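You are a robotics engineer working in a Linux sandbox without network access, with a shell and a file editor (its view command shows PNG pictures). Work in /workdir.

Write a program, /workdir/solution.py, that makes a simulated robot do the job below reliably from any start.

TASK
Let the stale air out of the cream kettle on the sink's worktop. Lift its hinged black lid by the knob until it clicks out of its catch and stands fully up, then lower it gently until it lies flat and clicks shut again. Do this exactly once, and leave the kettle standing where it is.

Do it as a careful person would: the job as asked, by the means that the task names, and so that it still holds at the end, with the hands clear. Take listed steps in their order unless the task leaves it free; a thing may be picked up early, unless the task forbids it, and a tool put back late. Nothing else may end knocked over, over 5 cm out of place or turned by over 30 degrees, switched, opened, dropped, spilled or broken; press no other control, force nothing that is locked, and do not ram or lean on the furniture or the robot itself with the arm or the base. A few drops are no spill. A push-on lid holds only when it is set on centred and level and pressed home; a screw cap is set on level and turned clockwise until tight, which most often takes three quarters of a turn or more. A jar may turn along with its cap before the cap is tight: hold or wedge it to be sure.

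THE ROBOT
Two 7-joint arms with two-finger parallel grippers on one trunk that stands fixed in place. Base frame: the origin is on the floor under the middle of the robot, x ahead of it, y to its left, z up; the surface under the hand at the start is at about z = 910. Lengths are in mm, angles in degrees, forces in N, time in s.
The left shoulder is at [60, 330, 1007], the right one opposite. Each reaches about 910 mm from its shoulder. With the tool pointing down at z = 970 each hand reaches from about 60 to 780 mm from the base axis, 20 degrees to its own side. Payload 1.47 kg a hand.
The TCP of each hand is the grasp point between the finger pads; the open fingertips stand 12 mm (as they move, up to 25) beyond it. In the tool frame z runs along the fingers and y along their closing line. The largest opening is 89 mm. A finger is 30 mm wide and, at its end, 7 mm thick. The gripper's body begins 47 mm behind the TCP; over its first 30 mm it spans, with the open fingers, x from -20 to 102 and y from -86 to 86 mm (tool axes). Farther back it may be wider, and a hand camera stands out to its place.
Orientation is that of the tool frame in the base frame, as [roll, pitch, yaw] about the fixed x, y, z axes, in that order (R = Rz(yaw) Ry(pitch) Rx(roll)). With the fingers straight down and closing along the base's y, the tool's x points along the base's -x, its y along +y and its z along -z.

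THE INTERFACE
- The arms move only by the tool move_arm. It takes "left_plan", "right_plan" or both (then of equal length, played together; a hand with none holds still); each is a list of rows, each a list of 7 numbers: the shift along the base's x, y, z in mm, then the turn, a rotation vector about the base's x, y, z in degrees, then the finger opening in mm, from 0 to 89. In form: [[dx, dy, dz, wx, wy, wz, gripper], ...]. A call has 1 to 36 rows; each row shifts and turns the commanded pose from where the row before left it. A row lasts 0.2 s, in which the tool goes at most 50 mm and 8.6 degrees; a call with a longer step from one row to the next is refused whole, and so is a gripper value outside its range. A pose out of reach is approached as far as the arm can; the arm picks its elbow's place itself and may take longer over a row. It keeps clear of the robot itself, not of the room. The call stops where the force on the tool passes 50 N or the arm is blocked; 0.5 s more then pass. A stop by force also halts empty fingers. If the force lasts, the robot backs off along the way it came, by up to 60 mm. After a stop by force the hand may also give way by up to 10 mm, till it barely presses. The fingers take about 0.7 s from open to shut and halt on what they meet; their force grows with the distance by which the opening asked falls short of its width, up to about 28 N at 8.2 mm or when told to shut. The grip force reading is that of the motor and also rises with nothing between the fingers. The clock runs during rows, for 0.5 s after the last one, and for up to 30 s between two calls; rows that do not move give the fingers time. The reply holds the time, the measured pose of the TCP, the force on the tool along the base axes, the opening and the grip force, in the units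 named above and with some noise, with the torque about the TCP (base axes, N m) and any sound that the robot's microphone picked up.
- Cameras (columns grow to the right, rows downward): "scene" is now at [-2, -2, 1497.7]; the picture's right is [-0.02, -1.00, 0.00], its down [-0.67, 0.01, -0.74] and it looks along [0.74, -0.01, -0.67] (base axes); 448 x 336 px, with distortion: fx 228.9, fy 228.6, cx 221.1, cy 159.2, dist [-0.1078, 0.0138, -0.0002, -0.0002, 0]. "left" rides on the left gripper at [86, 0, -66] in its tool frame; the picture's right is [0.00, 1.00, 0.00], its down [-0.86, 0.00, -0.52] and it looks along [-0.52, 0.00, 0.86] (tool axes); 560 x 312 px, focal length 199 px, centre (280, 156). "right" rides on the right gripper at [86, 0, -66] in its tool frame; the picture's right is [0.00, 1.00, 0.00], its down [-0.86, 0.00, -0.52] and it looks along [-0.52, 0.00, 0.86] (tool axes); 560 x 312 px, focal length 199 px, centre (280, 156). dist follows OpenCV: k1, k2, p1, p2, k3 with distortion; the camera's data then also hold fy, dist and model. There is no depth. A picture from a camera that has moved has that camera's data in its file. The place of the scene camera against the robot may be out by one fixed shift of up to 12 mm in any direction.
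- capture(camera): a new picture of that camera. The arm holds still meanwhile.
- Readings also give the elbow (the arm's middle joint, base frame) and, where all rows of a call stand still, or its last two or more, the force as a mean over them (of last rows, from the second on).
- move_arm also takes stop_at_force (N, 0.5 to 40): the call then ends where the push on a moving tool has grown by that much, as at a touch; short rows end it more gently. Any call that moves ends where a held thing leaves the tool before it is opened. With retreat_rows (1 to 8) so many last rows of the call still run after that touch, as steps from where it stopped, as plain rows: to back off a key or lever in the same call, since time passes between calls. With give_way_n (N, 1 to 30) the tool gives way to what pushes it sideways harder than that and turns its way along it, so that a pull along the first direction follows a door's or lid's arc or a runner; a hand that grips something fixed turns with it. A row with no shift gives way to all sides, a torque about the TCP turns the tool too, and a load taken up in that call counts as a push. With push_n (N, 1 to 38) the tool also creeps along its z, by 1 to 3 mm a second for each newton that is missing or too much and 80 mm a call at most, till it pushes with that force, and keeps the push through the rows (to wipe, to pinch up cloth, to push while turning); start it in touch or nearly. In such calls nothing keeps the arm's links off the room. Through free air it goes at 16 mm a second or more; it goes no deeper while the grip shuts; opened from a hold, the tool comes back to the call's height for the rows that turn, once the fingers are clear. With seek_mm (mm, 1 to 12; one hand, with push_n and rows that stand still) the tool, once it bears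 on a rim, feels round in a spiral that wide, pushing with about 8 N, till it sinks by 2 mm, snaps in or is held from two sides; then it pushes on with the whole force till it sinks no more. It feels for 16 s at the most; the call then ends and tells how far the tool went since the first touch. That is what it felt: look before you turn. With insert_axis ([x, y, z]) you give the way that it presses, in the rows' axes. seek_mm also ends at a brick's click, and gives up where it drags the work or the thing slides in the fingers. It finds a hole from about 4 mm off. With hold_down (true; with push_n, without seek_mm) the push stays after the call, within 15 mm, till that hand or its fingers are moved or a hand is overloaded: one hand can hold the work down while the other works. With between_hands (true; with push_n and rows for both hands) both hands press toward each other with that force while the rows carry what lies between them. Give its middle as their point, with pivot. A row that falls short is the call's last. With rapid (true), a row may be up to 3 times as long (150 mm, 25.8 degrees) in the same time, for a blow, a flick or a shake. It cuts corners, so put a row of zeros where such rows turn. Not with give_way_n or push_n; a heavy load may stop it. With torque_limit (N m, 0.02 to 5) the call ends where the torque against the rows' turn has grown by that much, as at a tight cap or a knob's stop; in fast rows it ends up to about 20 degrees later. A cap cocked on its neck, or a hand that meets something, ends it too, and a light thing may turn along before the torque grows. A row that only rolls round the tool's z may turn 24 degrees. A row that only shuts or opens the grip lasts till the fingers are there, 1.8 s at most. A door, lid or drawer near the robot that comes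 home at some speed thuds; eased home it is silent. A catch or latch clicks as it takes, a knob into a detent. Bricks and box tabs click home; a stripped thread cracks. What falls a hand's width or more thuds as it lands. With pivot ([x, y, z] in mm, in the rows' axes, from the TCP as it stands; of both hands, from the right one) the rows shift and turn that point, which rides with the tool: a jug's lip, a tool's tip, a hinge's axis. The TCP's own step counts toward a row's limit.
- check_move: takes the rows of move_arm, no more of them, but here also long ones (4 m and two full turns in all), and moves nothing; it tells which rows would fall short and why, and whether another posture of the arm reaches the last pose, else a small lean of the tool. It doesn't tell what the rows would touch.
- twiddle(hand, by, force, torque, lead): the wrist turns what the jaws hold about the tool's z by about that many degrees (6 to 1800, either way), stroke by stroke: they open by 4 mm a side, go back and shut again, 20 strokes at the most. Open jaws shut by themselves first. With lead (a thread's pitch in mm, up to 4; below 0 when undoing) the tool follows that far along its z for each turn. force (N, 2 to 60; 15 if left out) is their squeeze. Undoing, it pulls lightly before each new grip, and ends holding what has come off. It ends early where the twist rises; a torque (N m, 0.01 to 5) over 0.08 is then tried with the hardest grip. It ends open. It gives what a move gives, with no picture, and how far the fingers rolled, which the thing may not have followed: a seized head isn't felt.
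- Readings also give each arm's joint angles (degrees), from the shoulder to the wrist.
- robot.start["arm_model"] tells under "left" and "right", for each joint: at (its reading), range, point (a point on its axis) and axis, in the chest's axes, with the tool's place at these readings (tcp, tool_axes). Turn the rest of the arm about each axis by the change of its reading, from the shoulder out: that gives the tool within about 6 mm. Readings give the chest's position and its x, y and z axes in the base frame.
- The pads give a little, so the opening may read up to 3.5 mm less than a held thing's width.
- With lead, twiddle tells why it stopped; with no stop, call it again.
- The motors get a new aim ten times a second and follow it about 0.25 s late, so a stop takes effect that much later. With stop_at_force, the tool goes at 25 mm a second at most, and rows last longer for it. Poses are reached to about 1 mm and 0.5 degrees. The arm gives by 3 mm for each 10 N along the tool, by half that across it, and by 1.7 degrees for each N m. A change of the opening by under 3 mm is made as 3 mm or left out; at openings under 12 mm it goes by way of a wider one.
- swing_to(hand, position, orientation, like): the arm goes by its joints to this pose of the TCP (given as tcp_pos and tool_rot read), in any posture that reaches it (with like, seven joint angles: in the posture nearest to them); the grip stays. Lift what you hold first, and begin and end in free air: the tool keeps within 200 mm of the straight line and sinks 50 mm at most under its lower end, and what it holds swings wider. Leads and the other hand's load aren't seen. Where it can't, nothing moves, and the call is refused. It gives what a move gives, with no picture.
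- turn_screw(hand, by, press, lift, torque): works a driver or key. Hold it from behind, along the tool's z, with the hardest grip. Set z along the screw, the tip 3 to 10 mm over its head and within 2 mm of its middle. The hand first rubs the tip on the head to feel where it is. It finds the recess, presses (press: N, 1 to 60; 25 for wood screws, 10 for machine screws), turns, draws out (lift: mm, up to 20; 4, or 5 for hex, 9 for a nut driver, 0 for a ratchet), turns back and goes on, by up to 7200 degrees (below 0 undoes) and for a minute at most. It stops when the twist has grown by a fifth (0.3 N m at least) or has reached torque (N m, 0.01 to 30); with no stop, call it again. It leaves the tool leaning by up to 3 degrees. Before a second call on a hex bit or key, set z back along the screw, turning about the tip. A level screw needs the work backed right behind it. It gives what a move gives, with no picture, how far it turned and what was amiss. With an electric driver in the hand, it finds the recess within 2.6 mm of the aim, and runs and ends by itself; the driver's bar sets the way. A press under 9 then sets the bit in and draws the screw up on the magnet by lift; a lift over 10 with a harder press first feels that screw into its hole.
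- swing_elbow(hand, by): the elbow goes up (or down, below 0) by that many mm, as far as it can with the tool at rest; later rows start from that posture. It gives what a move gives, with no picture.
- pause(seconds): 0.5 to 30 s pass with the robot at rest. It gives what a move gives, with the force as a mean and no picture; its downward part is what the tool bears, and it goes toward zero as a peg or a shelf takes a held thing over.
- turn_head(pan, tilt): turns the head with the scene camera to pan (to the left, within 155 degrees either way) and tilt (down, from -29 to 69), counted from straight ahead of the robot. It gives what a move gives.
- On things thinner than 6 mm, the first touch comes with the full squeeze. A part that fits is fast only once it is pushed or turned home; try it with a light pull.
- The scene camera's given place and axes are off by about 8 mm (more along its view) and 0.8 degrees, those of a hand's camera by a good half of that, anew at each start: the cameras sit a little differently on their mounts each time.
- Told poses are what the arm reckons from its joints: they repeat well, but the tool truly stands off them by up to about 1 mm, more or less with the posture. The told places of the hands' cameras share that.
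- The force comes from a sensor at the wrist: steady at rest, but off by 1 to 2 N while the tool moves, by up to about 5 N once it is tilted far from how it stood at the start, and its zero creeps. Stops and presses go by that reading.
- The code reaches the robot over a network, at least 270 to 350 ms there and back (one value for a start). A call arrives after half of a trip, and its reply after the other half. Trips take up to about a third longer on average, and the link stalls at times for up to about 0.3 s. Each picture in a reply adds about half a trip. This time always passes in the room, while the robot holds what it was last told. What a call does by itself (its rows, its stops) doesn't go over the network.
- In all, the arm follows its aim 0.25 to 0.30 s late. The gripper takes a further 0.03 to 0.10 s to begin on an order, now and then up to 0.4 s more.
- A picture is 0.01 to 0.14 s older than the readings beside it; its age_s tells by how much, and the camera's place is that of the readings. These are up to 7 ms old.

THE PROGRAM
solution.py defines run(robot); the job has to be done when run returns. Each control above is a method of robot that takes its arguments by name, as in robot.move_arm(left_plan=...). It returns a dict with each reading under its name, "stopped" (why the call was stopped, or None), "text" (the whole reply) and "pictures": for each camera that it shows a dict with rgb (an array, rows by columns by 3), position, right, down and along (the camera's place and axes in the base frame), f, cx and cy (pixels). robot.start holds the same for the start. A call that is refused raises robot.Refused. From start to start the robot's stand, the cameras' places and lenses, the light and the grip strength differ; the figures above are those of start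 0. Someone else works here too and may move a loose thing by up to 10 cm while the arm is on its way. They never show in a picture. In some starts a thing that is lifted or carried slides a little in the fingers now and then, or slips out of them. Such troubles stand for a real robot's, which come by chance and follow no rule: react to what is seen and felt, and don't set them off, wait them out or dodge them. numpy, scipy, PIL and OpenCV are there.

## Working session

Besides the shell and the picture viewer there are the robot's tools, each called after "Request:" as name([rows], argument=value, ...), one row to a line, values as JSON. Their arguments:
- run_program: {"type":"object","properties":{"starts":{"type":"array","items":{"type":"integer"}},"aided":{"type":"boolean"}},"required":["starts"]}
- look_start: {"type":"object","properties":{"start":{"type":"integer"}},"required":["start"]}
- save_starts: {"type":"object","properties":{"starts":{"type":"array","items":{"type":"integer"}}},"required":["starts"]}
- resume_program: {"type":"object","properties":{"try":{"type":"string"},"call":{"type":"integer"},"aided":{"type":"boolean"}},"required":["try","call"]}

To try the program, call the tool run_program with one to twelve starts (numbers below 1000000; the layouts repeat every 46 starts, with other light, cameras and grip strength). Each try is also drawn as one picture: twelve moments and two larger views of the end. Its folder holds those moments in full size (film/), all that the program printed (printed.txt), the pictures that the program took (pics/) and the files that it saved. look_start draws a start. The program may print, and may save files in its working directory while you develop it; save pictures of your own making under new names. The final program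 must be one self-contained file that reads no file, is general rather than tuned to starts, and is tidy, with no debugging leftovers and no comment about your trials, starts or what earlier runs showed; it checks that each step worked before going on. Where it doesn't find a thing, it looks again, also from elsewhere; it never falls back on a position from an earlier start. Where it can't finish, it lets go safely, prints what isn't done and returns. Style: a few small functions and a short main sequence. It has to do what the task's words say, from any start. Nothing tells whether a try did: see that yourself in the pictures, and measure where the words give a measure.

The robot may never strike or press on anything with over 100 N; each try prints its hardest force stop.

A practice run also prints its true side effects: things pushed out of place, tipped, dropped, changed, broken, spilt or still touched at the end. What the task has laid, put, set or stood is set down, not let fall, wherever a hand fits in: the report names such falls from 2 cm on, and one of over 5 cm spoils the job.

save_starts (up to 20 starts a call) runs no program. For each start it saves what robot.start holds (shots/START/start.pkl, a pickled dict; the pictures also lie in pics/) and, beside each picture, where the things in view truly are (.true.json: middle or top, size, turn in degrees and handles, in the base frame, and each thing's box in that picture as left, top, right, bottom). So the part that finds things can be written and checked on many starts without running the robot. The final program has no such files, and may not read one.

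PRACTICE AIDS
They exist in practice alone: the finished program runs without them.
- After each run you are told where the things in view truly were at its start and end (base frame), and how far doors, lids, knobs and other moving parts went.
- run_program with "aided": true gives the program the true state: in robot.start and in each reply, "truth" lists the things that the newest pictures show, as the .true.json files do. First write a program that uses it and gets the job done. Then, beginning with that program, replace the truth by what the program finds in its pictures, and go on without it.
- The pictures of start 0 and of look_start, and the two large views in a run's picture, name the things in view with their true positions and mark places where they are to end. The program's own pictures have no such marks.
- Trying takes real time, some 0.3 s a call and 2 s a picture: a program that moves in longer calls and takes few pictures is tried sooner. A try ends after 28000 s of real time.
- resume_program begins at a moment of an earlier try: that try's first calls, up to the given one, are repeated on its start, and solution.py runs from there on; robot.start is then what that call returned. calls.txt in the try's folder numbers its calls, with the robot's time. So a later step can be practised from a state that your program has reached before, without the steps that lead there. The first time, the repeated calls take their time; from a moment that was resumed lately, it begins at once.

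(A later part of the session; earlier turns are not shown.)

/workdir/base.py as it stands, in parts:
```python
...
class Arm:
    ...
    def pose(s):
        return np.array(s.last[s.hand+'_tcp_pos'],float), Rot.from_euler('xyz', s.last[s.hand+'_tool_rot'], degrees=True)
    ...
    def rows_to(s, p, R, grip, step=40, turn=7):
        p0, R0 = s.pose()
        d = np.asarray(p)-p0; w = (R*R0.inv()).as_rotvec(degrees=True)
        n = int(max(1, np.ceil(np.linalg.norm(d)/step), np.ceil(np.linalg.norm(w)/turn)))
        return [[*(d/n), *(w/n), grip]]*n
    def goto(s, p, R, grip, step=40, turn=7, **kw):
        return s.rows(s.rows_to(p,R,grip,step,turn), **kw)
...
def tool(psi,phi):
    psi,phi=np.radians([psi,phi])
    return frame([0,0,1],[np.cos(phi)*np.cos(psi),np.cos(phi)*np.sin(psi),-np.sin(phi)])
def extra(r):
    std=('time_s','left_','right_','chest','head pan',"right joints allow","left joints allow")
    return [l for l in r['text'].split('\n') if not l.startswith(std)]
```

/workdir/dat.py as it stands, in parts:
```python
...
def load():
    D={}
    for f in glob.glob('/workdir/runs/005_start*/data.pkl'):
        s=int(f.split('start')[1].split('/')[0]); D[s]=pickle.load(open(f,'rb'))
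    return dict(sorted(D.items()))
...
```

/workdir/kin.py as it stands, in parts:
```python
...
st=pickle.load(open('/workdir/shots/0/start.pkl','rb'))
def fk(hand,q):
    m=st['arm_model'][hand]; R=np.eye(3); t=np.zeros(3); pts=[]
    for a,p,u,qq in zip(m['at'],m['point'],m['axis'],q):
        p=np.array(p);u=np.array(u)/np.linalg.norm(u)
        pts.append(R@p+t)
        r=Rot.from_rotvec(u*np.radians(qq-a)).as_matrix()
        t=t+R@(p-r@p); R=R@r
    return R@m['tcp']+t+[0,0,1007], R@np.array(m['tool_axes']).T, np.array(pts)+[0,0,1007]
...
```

```bash
cd /workdir && ls start0/pics pics | head -60; cat mont.py; cat runs/008_start10/log.txt | cut -c1-220
```

```text
pics:
a.png
m0.png
m1.png
m2.png

start0/pics:
000_left.json
000_left.png
000_right.json
000_right.png
000_scene.json
000_scene.png
import sys
from PIL import Image,ImageDraw
out=sys.argv[1]; nc=int(sys.argv[2]); fs=sys.argv[3:]
ims=[Image.open(f).convert('RGB') for f in fs]
w=max(i.width for i in ims);h=max(i.height for i in ims)
M=Image.new('RGB',(w*nc,h*((len(ims)+nc-1)//nc)))
for i,(im,f) in enumerate(zip(ims,fs)):
    ImageDraw.Draw(im).text((3,3),f[-40:],fill='yellow'); M.paste(im,(w*(i%nc),h*(i//nc)))
M.save(out)
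mid 6.2 F [-1.0, 0.1, -0.3] M -0.02 88.8 lid -0.0 [ 28 -21  -5  94  26  94 -63] [  11 -361 1299] [] 
view 10.3 F [-0.2, 1.4, 0.2] M -0.26 88.8 lid -0.0 [-22 -50  49 123  11  38  29] [-112 -217 1222] [] 
view 12.5 F [-0.3, 1.8, -0.3] M -0.29 88.8 lid -0.0 [-31 -43  57 123   9  28  30] [ -69 -201 1242] [] 
view 14.4 F [-0.3, 0.9, -0.1] M -0.12 88.8 lid -0.0 [-38 -39  63 122   8  23  31] [ -41 -192 1251] [] 
view 16.8 F [-0.4, 1.3, -0.2] M -0.20 45.2 lid -0.0 [-38 -39  63 122   7  23  31] [ -40 -191 1251] [] 
at 19.3 F [-0.2, 1.2, -0.4] M -0.15 45.2 lid -0.0 [-52 -34  75 119   5  17  33] [   8 -179 1258] [] 
grip 22.8 F [-0.4, 0.2, -0.2] M -0.13 23.6 lid -0.0 [-52 -34  75 119   5  17  33] [   8 -179 1258] [] 
arc 26.1 F [-0.3, 0.6, 0.3] M -0.21 23.6 lid 12.5 [-46 -28  69 121  10  12  34] [  11 -208 1274] [] 
arc 29.0 F [-0.3, 1.6, -0.1] M -0.23 23.6 lid 25.7 [-36 -22  60 124  17   5  33] [  17 -243 1288] [] 
arc 31.9 F [-0.9, 1.6, -1.0] M -0.24 23.6 lid 38.5 [-18 -16  44 127  27  -2  28] [  26 -281 1299] [] 
arc 34.7 F [-1.1, 1.8, -2.6] M -0.24 23.6 lid 52.1 [ 33 -12   0 128  46 -11  13] [  51 -337 1304] [] 
arc 37.6 F [-0.1, 1.7, -3.8] M -0.22 23.6 lid 64.8 [ 81 -21 -45 133  36 -22  21] [  86 -405 1294] [] 
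arc 40.5 F [-1.3, 2.2, -5.6] M -0.27 23.6 lid 78.0 [ 96 -33 -59 137  27 -32  29] [ 120 -460 1268] [] 
arc 42.1 F [-1.0, 2.3, -4.7] M -0.21 23.6 lid 79.8 [ 98 -35 -61 138  26 -34  30] [ 126 -467 1263] [] 
arc 43.8 F [-1.9, 1.6, -4.7] M -0.20 23.6 lid 80.9 [ 99 -36 -62 138  25 -34  30] [ 129 -472 1259] [] 
arc 45.5 F [-2.3, 1.5, -4.1] M -0.20 23.6 lid 81.9 [100 -37 -62 138  24 -35  31] [ 132 -476 1256] [] 
arc 47.2 F [-0.8, 3.5, -1.4] M -0.51 23.6 lid 82.0 [100 -37 -63 138  24 -36  31] [ 134 -477 1255] [] 
arc 48.8 F [-1.6, 4.9, -0.5] M -0.52 23.6 lid 82.0 [101 -39 -63 138  23 -36  32] [ 138 -482 1251] [] 
arc 51.4 F [-1.6, 3.7, -1.9] M -0.20 23.6 lid 77.2 [ 97 -33 -60 137  26 -32  30] [ 122 -462 1267] [] 
arc 54.1 F [-0.8, 3.9, -5.3] M -0.24 23.6 lid 65.1 [ 83 -22 -47 133  34 -23  23] [  88 -412 1292] [] 
arc 56.8 F [-1.4, -0.1, -4.6] M -0.25 23.6 lid 54.2 [ 46 -13 -12 128  50 -13   9] [  57 -348 1304] [] 
arc 59.4 F [-0.4, 0.5, -3.7] M -0.30 23.6 lid 42.3 [-11 -15  40 127  36  -3  22] [  29 -290 1300] [] 
arc 62.1 F [-1.9, -0.6, -4.1] M -0.26 23.6 lid 30.3 [-34 -22  59 125  27   4  27] [  17 -246 1289] [] 
arc 64.8 F [-0.1, 0.3, -1.3] M -0.24 23.6 lid 18.3 [-44 -27  68 122  20  10  28] [  10 -213 1276] [] 
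arc 67.5 F [-1.4, 0.2, -1.6] M -0.20 23.6 lid 6.2 [-51 -33  74 120  14  14  28] [   6 -182 1260] [] 
arc 69.3 F [-0.8, 1.1, -1.0] M -0.22 23.6 lid 3.2 [-52 -35  75 119  13  16  28] [   6 -176 1256] [] 
arc 71.0 F [-0.4, 1.3, -1.0] M -0.22 23.6 lid 1.6 [-53 -36  75 119  12  16  28] [   5 -172 1253] [] 
arc 72.7 F [-1.5, 0.5, -1.3] M -0.20 23.6 lid 0.5 [-54 -36  76 118  12  17  28] [   5 -170 1252] ['heard: click'] 
arc 74.3 F [-0.5, 0.7, -0.6] M -0.05 23.6 lid -0.0 [-54 -36  76 118  11  17  28] [   5 -167 1250] [] 
arc 76.0 F [-2.1, 0.0, 2.6] M 0.17 23.6 lid -0.0 [-54 -37  76 118  11  17  28] [   4 -165 1248] [] 
open 78.6 F [0.0, 1.9, -0.2] M -0.23 44.8 lid -0.0 [-54 -37  76 118  11  17  28] [   4 -165 1248] [] 
out 80.5 F [0.0, 1.5, -0.6] M -0.28 44.4 lid -0.0 [-33 -45  58 123  14  28  26] [ -73 -192 1235] [] 
out 82.0 F [-0.2, 1.5, -0.1] M -0.24 88.8 lid -0.0 [-33 -45  58 123  14  28  27] [ -73 -193 1235] [] 
extra 84.9 F [-0.1, 1.5, -0.3] M -0.26 88.8 lid -0.0 [-38 -51  60 122  28  32  57] [ -77 -163 1212] [] 
extra 89.1 F [-0.3, 1.4, 0.0] M -0.22 88.8 lid -0.0 [-26 -38  54 123  -1  28  -3] [ -62 -223 1256] [] 
extra 92.4 F [0.3, 1.2, 0.1] M -0.16 88.8 lid -0.0 [-52 -55  70 104  11  50  47] [ -42 -119 1190] [] 
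extra 95.2 F [-0.3, 2.3, 0.1] M -0.17 88.8 lid -0.0 [-33 -61  65 142  15   1  39] [-118 -155 1169] [] 
extra 98.2 F [-0.9, 1.4, -0.1] M -0.21 88.8 lid -0.0 [ 24 -27   4 134  12  13 -11] [ -19 -361 1292] [] 
extra 100.7 F [-0.3, 0.9, -0.3] M -0.21 88.8 lid -0.0 [ 11 -14  18 104  -3  50  11] [  37 -318 1303] [] 
```

View /workdir/start0/pics/000_scene.png

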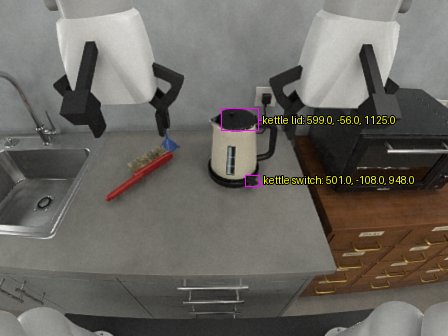

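```bash
cd /workdir && cp solution.py collect1.py && cp base.py solution.py && cat >> solution.py <<'EOF'
PSI,PHI=15,42
def run(robot):
    lid=[t for t in robot.start['truth'] if t['name']=='kettle lid'][0]
    k=np.array(lid['handles'][0]); H=np.array(lid['pivot'])
    b=Arm(robot,'left'); p,R=b.pose(); b.goto([p[0]-30,330,p[2]],R,89)
    a=Arm(robot,'right'); a.last=b.last; data=[]; log=open('log.txt','w')
    def cap(tag):
        r=robot.capture(camera='right')
        data.append(dict(tag=tag,pic=r['pictures']['right'],pos=a.last['right_tcp_pos'],rot=a.last['right_tool_rot'],width=a.last['right_width'],truth=r['truth']))
    def now(): return [t['now'] for t in a.last['truth'] if t['name']=='kettle lid'][0]
    def show(t):
        r=a.last; p,_=a.pose()
        m=np.array(r['right_wrist_torque'])+np.cross((p-H)/1000,r['right_contact_force'])
        print(t,r['time_s'],'F',r['right_contact_force'],'M %.2f'%m[0],r['right_width'],'lid',now(),np.round(r['right_joint angles']).astype(int),np.round(r['right_elbow']).astype(int),extra(r),r['stopped'] or '',file=log)
    def go(p,R,g,tag,**kw):
        rows=a.rows_to(p,R,g,**kw); a.rows(rows+[[0]*6+[g]]*2); show(tag)
    R=tool(PSI,PHI); X,Y,Z=R.as_matrix().T
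    g=k-Z*13+X*6
    p0,_=a.pose()
    go((p0+g-Z*150)/2,Rot.from_euler('xyz',[180,-30,90],degrees=True),89,'mid')
    go(g-Z*150,R,89,'view'); cap((PSI,PHI,150,0))
    for psi,phi in [(PSI,PHI),(0,75),(-60,30)]:
        Rr=tool(psi,phi); gg=k-Rr.apply([-6,0,13]); poses=[a.pose()]
        for ang in range(0,85,14):
            r=Rot.from_euler('x',ang,degrees=True); poses.append((H+r.apply(gg-H),r*Rr))
        rows=[[*(q[0]-p[0]).tolist(),*(q[1]*p[1].inv()).as_rotvec(degrees=True).tolist(),89] for p,q in zip(poses,poses[1:])]
        r=robot.check_move(right_plan=rows); print(psi,phi,{k:v for k,v in r.items() if k!='truth'},file=log)
    for back in (100,60,30):
        go(g-Z*back,R,89,'view'); cap((PSI,PHI,back,0))
    go(g,R,89,'at',step=15); cap('at89')
    go(g,R,45,'at',step=15); cap('at')
    a.rows([[0]*7]); a.rows([[0]*7]*3); show('grip'); cap('grip')
    def arc(d):
        n=int(np.ceil(abs(d)/2)); p,_=a.pose()
        a.rows([[0,0,0,d/n,0,0,0]]*n+[[0]*7]*3,pivot=[float(v) for v in H-p]); show('arc')
    for d in [13]*6+[2,1,1,1,1]: arc(d)
    cap('top')
    for d in [-6]+[-12]*6+[-3,-2,-1,-1,-1]: arc(d)
    a.rows([[0,0,0,0,0,0,45]]); show('open')
    go(g-Z*150,R,45,'out'); go(g-Z*150,R,89,'out'); cap('after')
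    pickle.dump(data,open('data.pkl','wb')); log.close()
EOF
```

```text
(no output)
```

Request:
run_program(starts=[20,21,22,23,24], aided=true)

```text
start 20: the program ran to its end; ended at 83 s after 48 calls; force stops 0; side effects: none; picture: runs/009_start20/film.png
truly, at the start (base frame, mm): kettle lid middle [599.0, -56.0, 1125.0], turned to -0.0 degrees (shut 0.0, open 82.0); kettle switch middle [501.0, -108.0, 948.0], turned to 0.0 degrees (shut 0.0, open 14.0)
truly, at the end (base frame, mm): kettle lid middle [598.0, -56.0, 1125.0], turned to -0.0 degrees (shut 0.0, open 82.0); kettle middle [598.0, -84.0, 1024.0], turned -90.0 degrees; kettle switch middle [502.0, -109.0, 948.0], turned to 0.0 degrees (shut 0.0, open 14.0); kettle base middle [598.0, -52.0, 921.0], turned -90.0 degrees; kettle base plug middle [838.0, -190.0, 1070.0], turned -90.0 degrees
truly, parts that move: kettle lid turns from 0 (shut) to 82 (open) degrees: -0 at the start, -0 to 82 on the way, -0 at the end; kettle switch turns from 0 (shut) to 14 (open) degrees: 0 at the start, 0 to 0 on the way, 0 at the end; top sink unit drawer slides from 0 (shut) to 475 (open) mm: 0 at the start, 0 to 0 on the way, 0 at the end

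start 21: the program ran to its end; ended at 86 s after 48 calls; force stops 0; side effects: none; picture: runs/009_start21/film.png
truly, at the start (base frame, mm): kettle lid middle [649.0, -56.0, 1125.0], turned to -0.0 degrees (shut 0.0, open 82.0); hand brush middle [378.0, 250.0, 949.0], turned -90.0 degrees; kettle switch middle [551.0, -108.0, 948.0], turned to 0.0 degrees (shut 0.0, open 14.0)
truly, at the end (base frame, mm): kettle lid middle [649.0, -56.0, 1125.0], turned to -0.0 degrees (shut 0.0, open 82.0); kettle middle [648.0, -84.0, 1024.0], turned -89.0 degrees; kettle switch middle [552.0, -109.0, 948.0], turned to 0.0 degrees (shut 0.0, open 14.0); kettle base middle [648.0, -52.0, 921.0], turned -90.0 degrees; hand brush middle [378.0, 250.0, 949.0], turned -90.0 degrees; kettle base plug middle [888.0, -190.0, 1070.0], turned -90.0 degrees
truly, parts that move: kettle lid turns from 0 (shut) to 82 (open) degrees: -0 at the start, -0 to 82 on the way, -0 at the end; kettle switch turns from 0 (shut) to 14 (open) degrees: 0 at the start, 0 to 0 on the way, 0 at the end; top sink unit drawer slides from 0 (shut) to 475 (open) mm: 0 at the start, 0 to 0 on the way, 0 at the end

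start 22: the program ran to its end; ended at 85 s after 48 calls; force stops 0; side effects: none; picture: runs/009_start22/film.png
truly, at the start (base frame, mm): kettle lid middle [699.0, -6.0, 1125.0], turned to -0.0 degrees (shut 0.0, open 82.0); hand brush middle [428.0, 299.0, 949.0], turned -90.0 degrees
truly, at the end (base frame, mm): kettle lid middle [698.0, -6.0, 1125.0], turned to -0.0 degrees (shut 0.0, open 82.0); kettle middle [698.0, -34.0, 1024.0], turned -90.0 degrees; kettle switch middle [601.0, -59.0, 948.0], turned to 0.0 degrees (shut 0.0, open 14.0); kettle base middle [698.0, -2.0, 921.0], turned -90.0 degrees; hand brush middle [428.0, 299.0, 949.0], turned -90.0 degrees; kettle base plug middle [938.0, -140.0, 1070.0], turned -90.0 degrees
truly, parts that move: kettle lid turns from 0 (shut) to 82 (open) degrees: -0 at the start, -0 to 82 on the way, -0 at the end; kettle switch turns from 0 (shut) to 14 (open) degrees: 0 at the start, 0 to 0 on the way, 0 at the end; top sink unit drawer slides from 0 (shut) to 475 (open) mm: 0 at the start, 0 to 0 on the way, 0 at the end

start 23: the program ran to its end; ended at 83 s after 48 calls; force stops 0; side effects: none; picture: runs/009_start23/film.png
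truly, at the start (base frame, mm): kettle lid middle [649.0, 44.0, 1125.0], turned to -0.0 degrees (shut 0.0, open 82.0); hand brush middle [378.0, 350.0, 949.0], turned -90.0 degrees; kettle switch middle [551.0, -8.0, 948.0], turned to 0.0 degrees (shut 0.0, open 14.0)
truly, at the end (base frame, mm): kettle lid middle [649.0, 44.0, 1125.0], turned to -0.0 degrees (shut 0.0, open 82.0); kettle middle [648.0, 16.0, 1024.0], turned -90.0 degrees; kettle switch middle [552.0, -9.0, 948.0], turned to 0.0 degrees (shut 0.0, open 14.0); kettle base middle [648.0, 48.0, 921.0], turned -90.0 degrees; hand brush middle [378.0, 350.0, 949.0], turned -90.0 degrees; kettle base plug middle [888.0, -90.0, 1070.0], turned -90.0 degrees
truly, parts that move: kettle lid turns from 0 (shut) to 82 (open) degrees: -0 at the start, -0 to 82 on the way, -0 at the end; kettle switch turns from 0 (shut) to 14 (open) degrees: 0 at the start, 0 to 0 on the way, 0 at the end; top sink unit drawer slides from 0 (shut) to 475 (open) mm: 0 at the start, 0 to 0 on the way, 0 at the end

start 24: the program ran to its end; ended at 85 s after 48 calls; force stops 0; side effects: none; picture: runs/009_start24/film.png
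truly, at the start (base frame, mm): kettle lid middle [649.0, -6.0, 1125.0], turned to -0.0 degrees (shut 0.0, open 82.0); hand brush middle [378.0, 300.0, 949.0], turned -90.0 degrees; kettle switch middle [551.0, -58.0, 948.0], turned to 0.0 degrees (shut 0.0, open 14.0)
truly, at the end (base frame, mm): kettle lid middle [648.0, -6.0, 1125.0], turned to -0.0 degrees (shut 0.0, open 82.0); kettle middle [648.0, -34.0, 1024.0], turned -90.0 degrees; kettle switch middle [551.0, -58.0, 948.0], turned to 0.0 degrees (shut 0.0, open 14.0); kettle base middle [648.0, -2.0, 921.0], turned -90.0 degrees; hand brush middle [378.0, 300.0, 949.0], turned -90.0 degrees; kettle base plug middle [888.0, -140.0, 1070.0], turned -90.0 degrees
truly, parts that move: kettle lid turns from 0 (shut) to 82 (open) degrees: -0 at the start, -0 to 82 on the way, -0 at the end; kettle switch turns from 0 (shut) to 14 (open) degrees: 0 at the start, 0 to 0 on the way, 0 at the end; top sink unit drawer slides from 0 (shut) to 475 (open) mm: 0 at the start, 0 to 0 on the way, 0 at the end
```

```bash
cd /workdir && cut -c1-900 runs/009_start23/log.txt; for s in 20 21 22 24; do echo == $s; grep -E "^(grip|arc)" runs/009_start$s/log.txt | sed -n '1p;4p;7p;9,12p;21,24p' | cut -c1-170; done
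```

```text
mid 5.8 F [0.6, -0.8, -0.9] M 0.31 88.7 lid -0.0 [ 29  -6  -3  78  26  93 -59] [  82 -321 1304] [] 
view 9.2 F [1.6, -0.7, 0.2] M 0.16 88.7 lid -0.0 [ 19  -4  23  94 -25  49  37] [  77 -302 1303] [] 
15 42 {'stopped': None, 'text': 'every row is in reach', 'every row is in reach': '', 'pictures': {}}
0 75 {'stopped': None, 'text': 'right hand would fall short: row 1, 2 (row 1: the arm is stretched; short by 38.0 mm and 9.0 degrees; another posture of the arm reaches the last pose)', 'right hand would fall short': 'row 1, 2 (row 1: the arm is stretched; short by 38.0 mm and 9.0 degrees; another posture of the arm reaches the last pose)', 'pictures': {}}
-60 30 {'stopped': None, 'text': 'right hand would fall short: row 1, 2, 3, 4, 5, 6 (row 1: the arm is stretched; short by 46.0 mm and 23.0 degrees; another posture of the arm reaches the last pose)', 'right hand would fall short': 'row 1, 2, 3, 4, 5, 6 (row 1: the arm is stretched; short by 46.0 mm and 23.0 degrees; another posture of the arm reaches the last pose)', 'pictures': {}}
view 12.3 F [1.0, -0.6, 0.5] M 0.12 88.7 lid -0.0 [ 19   2  23  93 -29  44  39] [ 107 -293 1299] [] 
view 14.3 F [1.1, -0.8, 0.5] M 0.15 88.7 lid -0.0 [ 19   7  22  91 -33  42  42] [ 132 -285 1292] [] 
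view 16.2 F [1.5, -0.9, 0.2] M 0.14 88.7 lid -0.0 [ 19  11  22  89 -35  39  42] [ 152 -278 1285] [] 
at 18.4 F [1.5, -0.8, 0.2] M 0.11 88.7 lid -0.0 [ 20  15  21  87 -37  38  43] [ 172 -271 1276] [] 
at 20.3 F [1.8, -0.7, 0.2] M 0.09 44.3 lid -0.0 [ 20  16  21  87 -37  38  43] [ 173 -270 1276] [] 
grip 23.8 F [1.6, -2.5, 0.4] M 0.15 23.6 lid -0.0 [ 20  16  21  87 -37  38  43] [ 172 -270 1276] [] 
arc 27.2 F [1.9, -0.8, 0.1] M 0.07 23.6 lid 12.8 [ 14  11  22  94 -26  25  42] [ 157 -286 1285] [] 
arc 30.2 F [2.6, -0.8, 0.7] M 0.16 23.6 lid 25.9 [  6   8  27 102  -8  12  34] [ 144 -297 1291] [] 
arc 33.0 F [1.2, -2.7, -1.1] M 0.21 23.6 lid 38.7 [-10   7  45 106  29   3   6] [ 138 -306 1293] [] 
arc 35.9 F [1.7, -3.4, -1.8] M 0.26 23.6 lid 51.6 [-37  16  80 103  78  -5 -41] [ 161 -342 1287] [] 
arc 38.7 F [0.6, -2.9, -1.3] M 0.25 23.6 lid 64.6 [-41  54 107 109  54 -32 -42] [ 266 -442 1190] [] 
arc 41.6 F [0.3, -2.2, -1.0] M 0.18 23.6 lid 77.7 [-40  74 113 117  36 -40 -35] [ 303 -470 1107] [] 
arc 43.3 F [0.6, -2.9, -0.3] M 0.17 23.6 lid 79.8 [-40  77 114 118  33 -40 -34] [ 307 -472 1094] [] 
arc 44.9 F [0.7, -4.2, 0.3] M 0.20 23.6 lid 80.5 [-40  78 114 118  32 -41 -33] [ 308 -472 1089] [] 
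arc 46.5 F [1.2, -3.9, 0.0] M 0.17 23.6 lid 81.6 [-39  80 114 118  31 -42 -34] [ 312 -472 1079] [] 
arc 48.2 F [1.5, -2.4, 0.7] M -0.16 23.6 lid 82.0 [-39  81 115 119  30 -42 -34] [ 313 -471 1075] [] 
arc 49.9 F [0.8, -1.2, -0.1] M -0.26 23.6 lid 82.0 [-39  82 115 119  29 -42 -33] [ 314 -473 1070] [] 
arc 52.4 F [2.1, -1.2, 1.0] M 0.19 23.6 lid 77.1 [-39  75 113 117  35 -40 -35] [ 305 -469 1103] [] 
arc 55.1 F [0.6, -1.6, -0.3] M 0.24 23.6 lid 65.0 [-41  57 108 110  52 -33 -42] [ 273 -446 1179] [] 
arc 57.7 F [0.8, 0.1, -3.2] M 0.26 23.6 lid 52.1 [-40  25  89 101  82 -12 -51] [ 188 -368 1273] [] 
arc 60.4 F [0.7, 0.3, -1.7] M 0.23 23.6 lid 40.5 [-14   8  51 106  44   1  -6] [ 139 -308 1293] [] 
arc 63.0 F [0.2, -0.7, -1.9] M 0.19 23.6 lid 28.4 [  5   7  28 104   2   9  28] [ 141 -298 1292] [] 
arc 65.7 F [0.8, -1.1, -0.8] M 0.19 23.6 lid 16.8 [ 13  10  21  97 -19  20  40] [ 151 -290 1288] [] 
arc 68.3 F [0.1, -0.4, -1.3] M 0.14 23.6 lid 4.8 [ 19  13  19  90 -31  32  43] [ 163 -277 1281] [] 
arc 70.2 F [1.0, -0.2, -1.5] M 0.09 23.6 lid 2.0 [ 20  14  18  89 -33  34  43] [ 167 -273 1279] [] 
arc 71.9 F [1.1, -0.2, -1.3] M 0.10 23.6 lid 0.2 [ 21  15  18  88 -35  36  43] [ 169 -271 1278] ['heard: click'] 
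arc 73.8 F [1.7, -1.0, 2.1] M 0.60 23.6 lid -0.0 [ 21  15  18  87 -35  37  43] [ 170 -270 1277] [] 
arc 75.4 F [1.9, -1.5, 3.8] M 0.69 23.6 lid -0.0 [ 22  15  18  87 -36  38  42] [ 170 -269 1277] [] 
arc 77.0 F [2.4, -1.9, 5.5] M 0.77 23.6 lid -0.0 [ 22  16  18  86 -37  39  43] [ 171 -267 1276] [] 
open 78.7 F [1.6, -1.1, 0.9] M 0.19 45.6 lid -0.0 [ 22  16  18  86 -37  39  42] [ 171 -267 1276] [] 
out 80.8 F [1.4, -0.9, 0.5] M 0.21 45.6 lid -0.0 [ 22  -4  20  94 -25  49  37] [  79 -303 1303] [] 
out 82.3 F [1.2, -0.9, 0.6] M 0.21 88.7 lid -0.0 [ 22  -4  20  94 -26  49  38] [  78 -303 1303] [] 
== 20
grip 24.1 F [-0.2, -0.2, 2.8] M 0.19 23.7 lid -0.0 [-14  -7  43 112 -15  27  26] [  70 -296 1303] [] 
arc 33.1 F [-0.9, -2.3, 2.7] M 0.09 23.7 lid 38.7 [ 15 -12  11 120  68  13 -29] [  47 -323 1304] [] 
arc 41.6 F [-0.6, -1.5, -0.1] M -0.06 23.7 lid 77.8 [ 15 -15  -3 128 126  40 -61] [  36 -339 1304] [] 
arc 44.9 F [-0.7, -2.3, 0.5] M -0.07 23.7 lid 80.6 [ 15 -15  -4 129 128  43 -62] [  37 -340 1304] [] 
arc 46.6 F [-0.7, -2.4, 0.4] M -0.10 23.7 lid 81.5 [ 15 -15  -4 130 129  44 -62] [  37 -340 1304] [] 
arc 48.2 F [-1.8, -1.7, 1.1] M -0.32 23.7 lid 82.0 [ 15 -15  -4 130 129  44 -62] [  37 -340 1304] [] 
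arc 49.9 F [-1.6, -0.2, 1.4] M -0.48 23.7 lid 82.0 [ 15 -15  -4 130 130  45 -62] [  38 -340 1304] [] 
arc 71.7 F [-1.3, -0.5, -0.8] M 0.09 23.7 lid 0.7 [-12  -8  40 113 -13  26  25] [  68 -297 1303] ['heard: click'] 
arc 73.4 F [-1.0, -1.1, 0.6] M 0.22 23.7 lid -0.0 [-12  -7  41 113 -14  26  26] [  70 -297 1303] [] 
arc 75.0 F [-1.9, -2.7, 1.9] M 0.48 23.7 lid -0.0 [-13  -7  41 112 -15  27  26] [  71 -297 1303] [] 
arc 76.7 F [-1.6, -3.0, 3.4] M 0.60 23.7 lid -0.0 [-13  -7  42 112 -17  28  27] [  72 -297 1303] [] 
== 21
grip 25.8 F [-0.6, 0.5, 0.6] M 0.01 23.6 lid -0.0 [ -2   4  30 102 -24  29  29] [ 125 -305 1296] [] 
arc 35.1 F [-0.9, -0.7, -1.7] M 0.02 23.6 lid 39.0 [ -2  -3  25 110  66  16 -29] [  91 -309 1302] [] 
arc 44.0 F [-0.7, 0.0, -5.4] M 0.07 23.6 lid 78.1 [ -5  -6  14 119 124  44 -58] [  82 -319 1304] [] 
arc 47.4 F [-0.5, -0.1, -5.1] M 0.09 23.6 lid 80.8 [ -5  -6  14 120 126  46 -58] [  83 -320 1304] [] 
arc 49.1 F [-1.2, 0.3, -5.1] M 0.03 23.6 lid 82.0 [ -5  -6  13 120 127  47 -58] [  83 -320 1304] [] 
arc 50.8 F [-0.3, 1.4, -5.4] M -0.23 23.6 lid 82.0 [ -5  -6  13 121 127  47 -58] [  83 -320 1304] [] 
arc 52.5 F [-0.6, 1.8, -2.4] M -0.26 23.6 lid 82.0 [ -5  -5  13 121 128  48 -58] [  84 -320 1304] [] 
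arc 75.1 F [-1.2, 0.0, -1.4] M -0.00 23.6 lid 0.9 [  0   3  29 103 -23  28  29] [ 123 -305 1297] [] 
arc 76.8 F [-1.3, -1.7, -0.8] M 0.06 23.6 lid -0.0 [  0   4  29 103 -24  29  30] [ 124 -305 1297] ['heard: click'] 
arc 78.6 F [-0.8, -3.2, 1.9] M 0.48 23.6 lid -0.0 [  0   4  29 102 -25  30  30] [ 126 -304 1296] [] 
arc 80.3 F [-0.9, -3.1, 2.6] M 0.50 23.6 lid -0.0 [  1   4  29 102 -26  30  30] [ 126 -304 1296] [] 
== 22
grip 24.4 F [0.8, -1.1, 1.6] M 0.18 23.6 lid -0.0 [ 18  18  15  84 -29  35  33] [ 187 -274 1270] [] 
arc 33.6 F [0.0, -0.3, 0.0] M 0.04 23.6 lid 38.7 [-15  12  45 100  35   8  -5] [ 164 -319 1286] [] 
arc 42.3 F [0.2, -0.1, -1.9] M 0.03 23.6 lid 77.7 [-53  30  86 100 124  15 -84] [ 192 -419 1259] [] 
arc 45.7 F [-0.5, -0.9, -1.6] M 0.05 23.6 lid 80.8 [-55  31  86 101 127  18 -85] [ 191 -424 1257] [] 
arc 47.4 F [0.0, -1.4, -1.0] M 0.00 23.6 lid 81.7 [-55  31  86 102 128  19 -86] [ 191 -426 1257] [] 
arc 49.0 F [0.5, 0.1, -0.4] M -0.24 23.6 lid 82.0 [-55  31  86 102 128  19 -86] [ 191 -426 1257] [] 
arc 50.7 F [0.3, 1.7, -0.8] M -0.31 23.6 lid 82.0 [-56  31  86 102 129  21 -86] [ 191 -428 1256] [] 
arc 73.1 F [-0.1, -0.9, 0.3] M 0.16 23.6 lid -0.0 [ 19  17  14  85 -27  34  32] [ 185 -275 1272] ['heard: click'] 
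arc 74.8 F [0.6, -2.6, 2.1] M 0.47 23.6 lid -0.0 [ 19  18  13  84 -28  34  32] [ 185 -274 1271] [] 
arc 76.5 F [0.8, -3.0, 3.7] M 0.52 23.6 lid -0.0 [ 20  18  13  84 -28  35  32] [ 186 -272 1270] [] 
arc 78.2 F [1.0, -3.3, 4.3] M 0.60 23.6 lid -0.0 [ 20  18  13  83 -29  36  32] [ 187 -272 1270] [] 
== 24
grip 25.0 F [1.6, -1.9, 1.5] M 0.14 23.8 lid -0.0 [  7  10  28  95 -34  34  39] [ 151 -294 1288] [] 
arc 34.2 F [0.8, -0.2, -0.1] M -0.09 23.8 lid 38.7 [ -8   1  38 108  55   9 -17] [ 111 -304 1299] [] 
arc 42.8 F [0.4, 1.0, -4.9] M -0.07 23.8 lid 77.5 [-14  -4  30 116 130  38 -62] [  92 -311 1302] [] 
arc 46.2 F [0.2, 0.8, -4.9] M -0.09 23.8 lid 80.3 [-14  -4  29 117 133  40 -62] [  92 -311 1302] [] 
arc 47.9 F [0.2, 0.4, -4.6] M -0.09 23.8 lid 81.3 [-14  -4  29 117 134  41 -63] [  92 -312 1302] [] 
arc 49.5 F [0.0, 0.5, -4.2] M -0.21 23.8 lid 82.0 [-14  -4  29 118 134  42 -63] [  92 -312 1302] [] 
arc 51.2 F [0.5, 2.4, -4.1] M -0.31 23.8 lid 82.0 [-14  -4  29 118 135  43 -63] [  92 -312 1302] [] 
arc 73.5 F [-1.2, 0.1, -1.3] M -0.03 23.8 lid 0.5 [  8   9  27  96 -32  33  39] [ 149 -294 1289] ['heard: click'] 
arc 75.3 F [-0.4, 0.3, 2.1] M 0.35 23.8 lid -0.0 [  8   9  27  95 -33  33  39] [ 150 -293 1288] [] 
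arc 77.0 F [-0.7, -1.1, 3.9] M 0.50 23.8 lid -0.0 [  8  10  27  95 -33  34  39] [ 151 -293 1288] [] 
arc 78.7 F [1.0, -0.6, 4.6] M 0.51 23.8 lid -0.0 [  9  10  27  94 -34  35  39] [ 151 -292 1288] [] 
```

```bash
cd /workdir && python3 - <<'EOF'
import pickle,numpy as np,cv2
D=pickle.load(open('runs/009_start22/data.pkl','rb'))
ims=[d['pic']['rgb'] for d in D][:9]
print([d['tag'] for d in D])
cv2.imwrite('pics/a.png',np.vstack([np.hstack(ims[i:i+3]) for i in (0,3,6)])[...,::-1])
EOF
```

```text
[(15, 42, 150, 0), (15, 42, 100, 0), (15, 42, 60, 0), (15, 42, 30, 0), 'at89', 'at', 'grip', 'top', 'after']
```

View /workdir/pics/a.png

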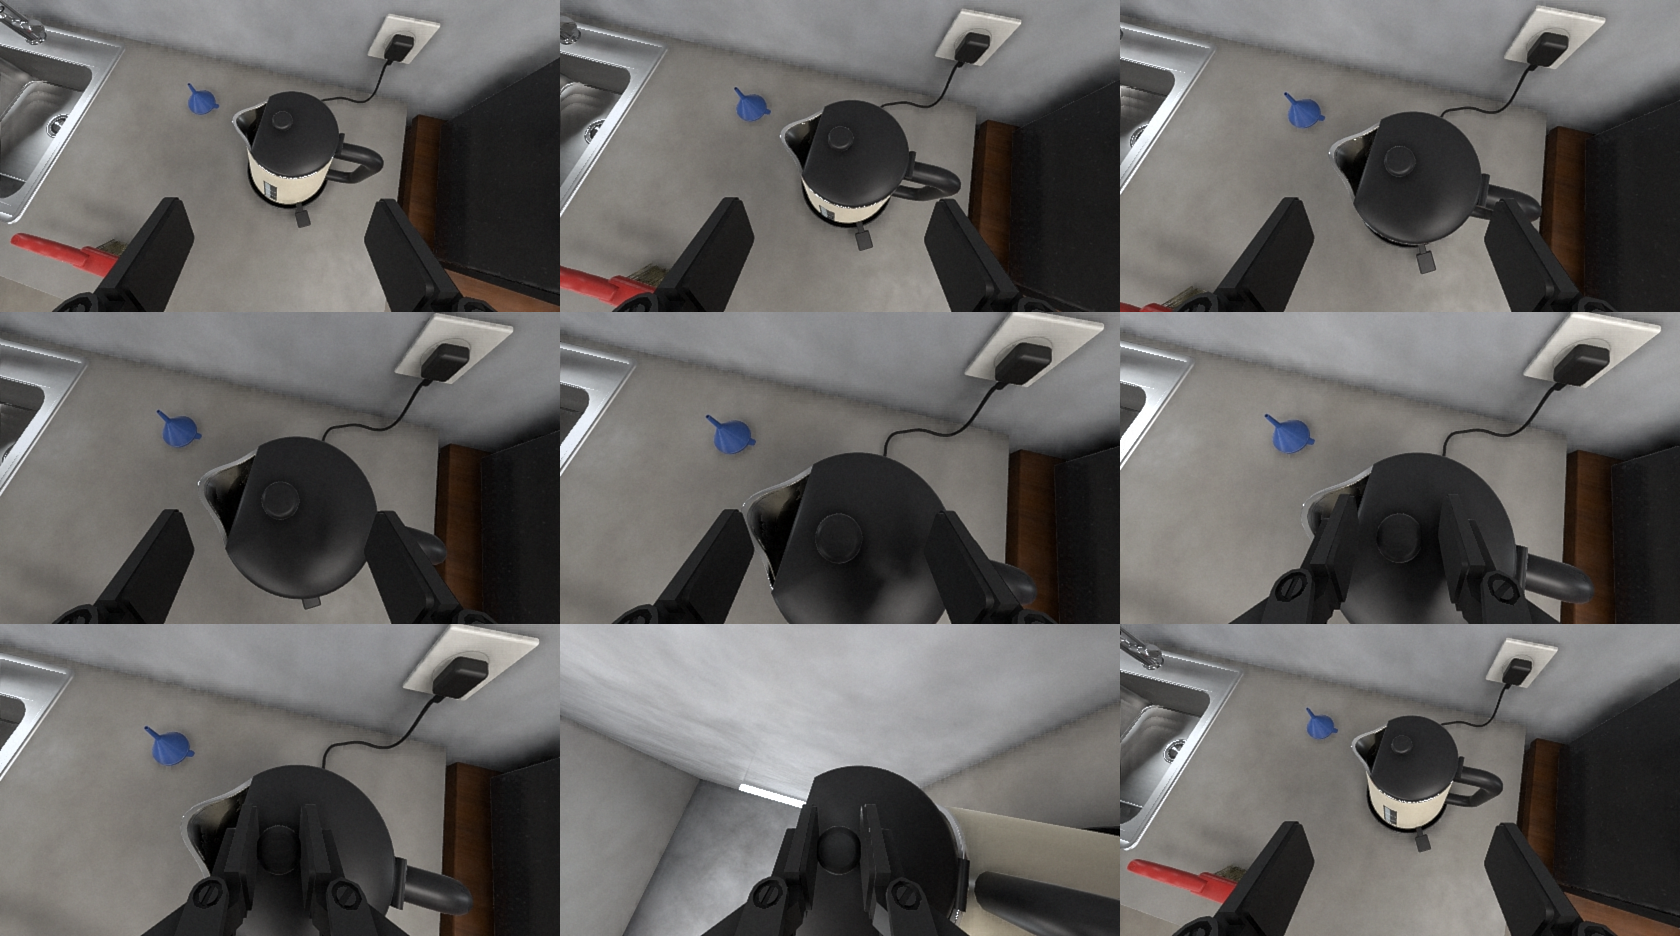

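```bash
cd /workdir && cat > t_post.py <<'EOF'
from kin import *
from multiprocessing import Pool
m=st['arm_model']['right']; print(np.array(m['range']).tolist())
lo,hi=np.array(m['range']).T
def ik2(p,R,q0):
    def f(q):
        P,RR,pts=fk('right',q); return np.r_[P-p,200*Rot.from_matrix(RR@R.T).as_rotvec(),0.02*(q-q0),0.002*(pts[3][2]-1310)]
    r=least_squares(f,np.clip(q0,lo+2.1,hi-2.1),bounds=(lo+2,hi-2),max_nfev=30)
    return r.x,np.linalg.norm(r.fun[:6])
def one(a):
    psi,phi=a; res=[]
    for k in [(598,-39),(648,-39),(698,11),(648,61),(648,11),(760,60),(700,130),(520,-100)]:
        q=np.array([19,-4,23,94,-25,49,37.])
        K=np.array([*k,1148.]); H=K+[0,-75,-23]; R=tool(psi,phi); p=K-R[:,2]*13+R[:,0]*6
        for b in (150,150,100,50): q,e=ik2(p-R[:,2]*b,R,q)
        Q=[];E=[]
        for ang in range(0,85,7):
            r=Rot.from_euler('x',ang,degrees=True).as_matrix()
            q,e=ik2(H+r@(p-H),r@R,q); Q.append(q); E.append(e)
        Q=np.array(Q); res.append('%3d/%3d/%2d'%(Q[:,5].min(),Q[:,3].min(),max(E)))
    return '%d %d  '%a+'  '.join(res)
with Pool(8) as P:
    for l in P.map(one,[(a,b) for a in (0,15,30,45) for b in (30,42,50,58)]): print(l)
EOF
nproc; OMP_NUM_THREADS=1 python3 t_post.py
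```

```text
2
[[-175.0, 175.0], [-116.0, 118.0], [-175.0, 175.0], [-3.0, 181.0], [-175.0, 175.0], [-95.0, 178.0], [-175.0, 175.0]]
0 30  -39/113/ 0  -32/104/ 0  -35/ 87/ 0   -2/ 88/ 0  -37/ 97/ 0  -29/ 60/ 0   -2/ 59/ 0  -28/133/ 0
0 42    6/105/ 0   13/ 96/ 0  -19/ 76/ 0    2/ 78/ 0    8/ 88/ 0  -14/ 34/ 0  -23/ 34/ 0  -12/125/ 0
0 50   24/ 98/ 0   26/ 87/ 0   20/ 64/ 0   15/ 67/ 0   21/ 79/ 0   22/ 22/15   64/  0/109    2/118/ 0
0 58   38/ 88/ 0   39/ 76/ 0   39/ 47/ 0   31/ 53/ 0   34/ 66/ 0   29/ 22/34   69/  0/92   36/110/ 0
15 30  -63/120/ 0  -46/111/ 0  -53/ 94/ 0   -4/ 92/ 0  -58/104/ 0  -45/ 70/ 0  -51/ 71/ 0  -50/139/ 0
15 42    7/112/ 0   13/102/ 0  -27/ 84/ 0  -37/ 86/ 0    9/ 95/ 0  -21/ 52/ 0  -36/ 55/ 0  -23/130/ 0
15 50   24/103/ 0   26/ 93/ 0   20/ 72/ 0   15/ 76/ 0   22/ 85/ 0   60/  0/88  -21/ 22/ 1   -8/122/ 0
15 58   38/ 93/ 0   39/ 81/ 0   32/ 55/ 0   28/ 61/ 0   34/ 73/ 0   64/  0/68   67/  0/99   34/113/ 0
30 30  -54/125/ 0    4/109/ 0    0/ 94/ 0  -63/103/ 0    0/103/ 0  -41/ 75/ 0  -61/ 78/ 0  -55/141/ 0
30 42   15/114/ 0   20/104/ 0   16/ 87/ 0    9/ 91/ 0   16/ 98/ 0  -18/ 57/ 0  -35/ 62/ 0  -25/131/ 0
30 50   29/105/ 0   32/ 94/ 0   26/ 75/ 0   20/ 80/ 0   27/ 88/ 0    6/ 23/ 1  -19/ 40/ 0   -9/123/ 0
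30 58   41/ 94/ 0   43/ 83/ 0   33/ 58/ 0   30/ 65/ 0   37/ 75/ 0   29/ 22/23   67/  0/97   38/114/ 0
45 30  -33/121/ 0   21/108/ 0   20/ 93/ 0   14/ 99/ 0   17/104/ 0    0/ 72/ 0  -29/ 79/ 0  -38/139/ 0
45 42   28/111/ 0   32/100/ 0   29/ 83/ 0   22/ 90/ 0   28/ 96/ 0   -4/ 52/ 0   33/ 59/ 0  -16/129/ 0
45 50   38/102/ 0   41/ 91/ 0   34/ 72/ 0   29/ 79/ 0   36/ 86/ 0   24/ 22/ 5  -10/ 39/ 0   21/121/ 0
45 58   48/ 92/ 0   49/ 80/ 0   36/ 54/ 0   35/ 64/ 0   43/ 73/ 0   64/  0/56   28/ 22/17   47/112/ 0
```

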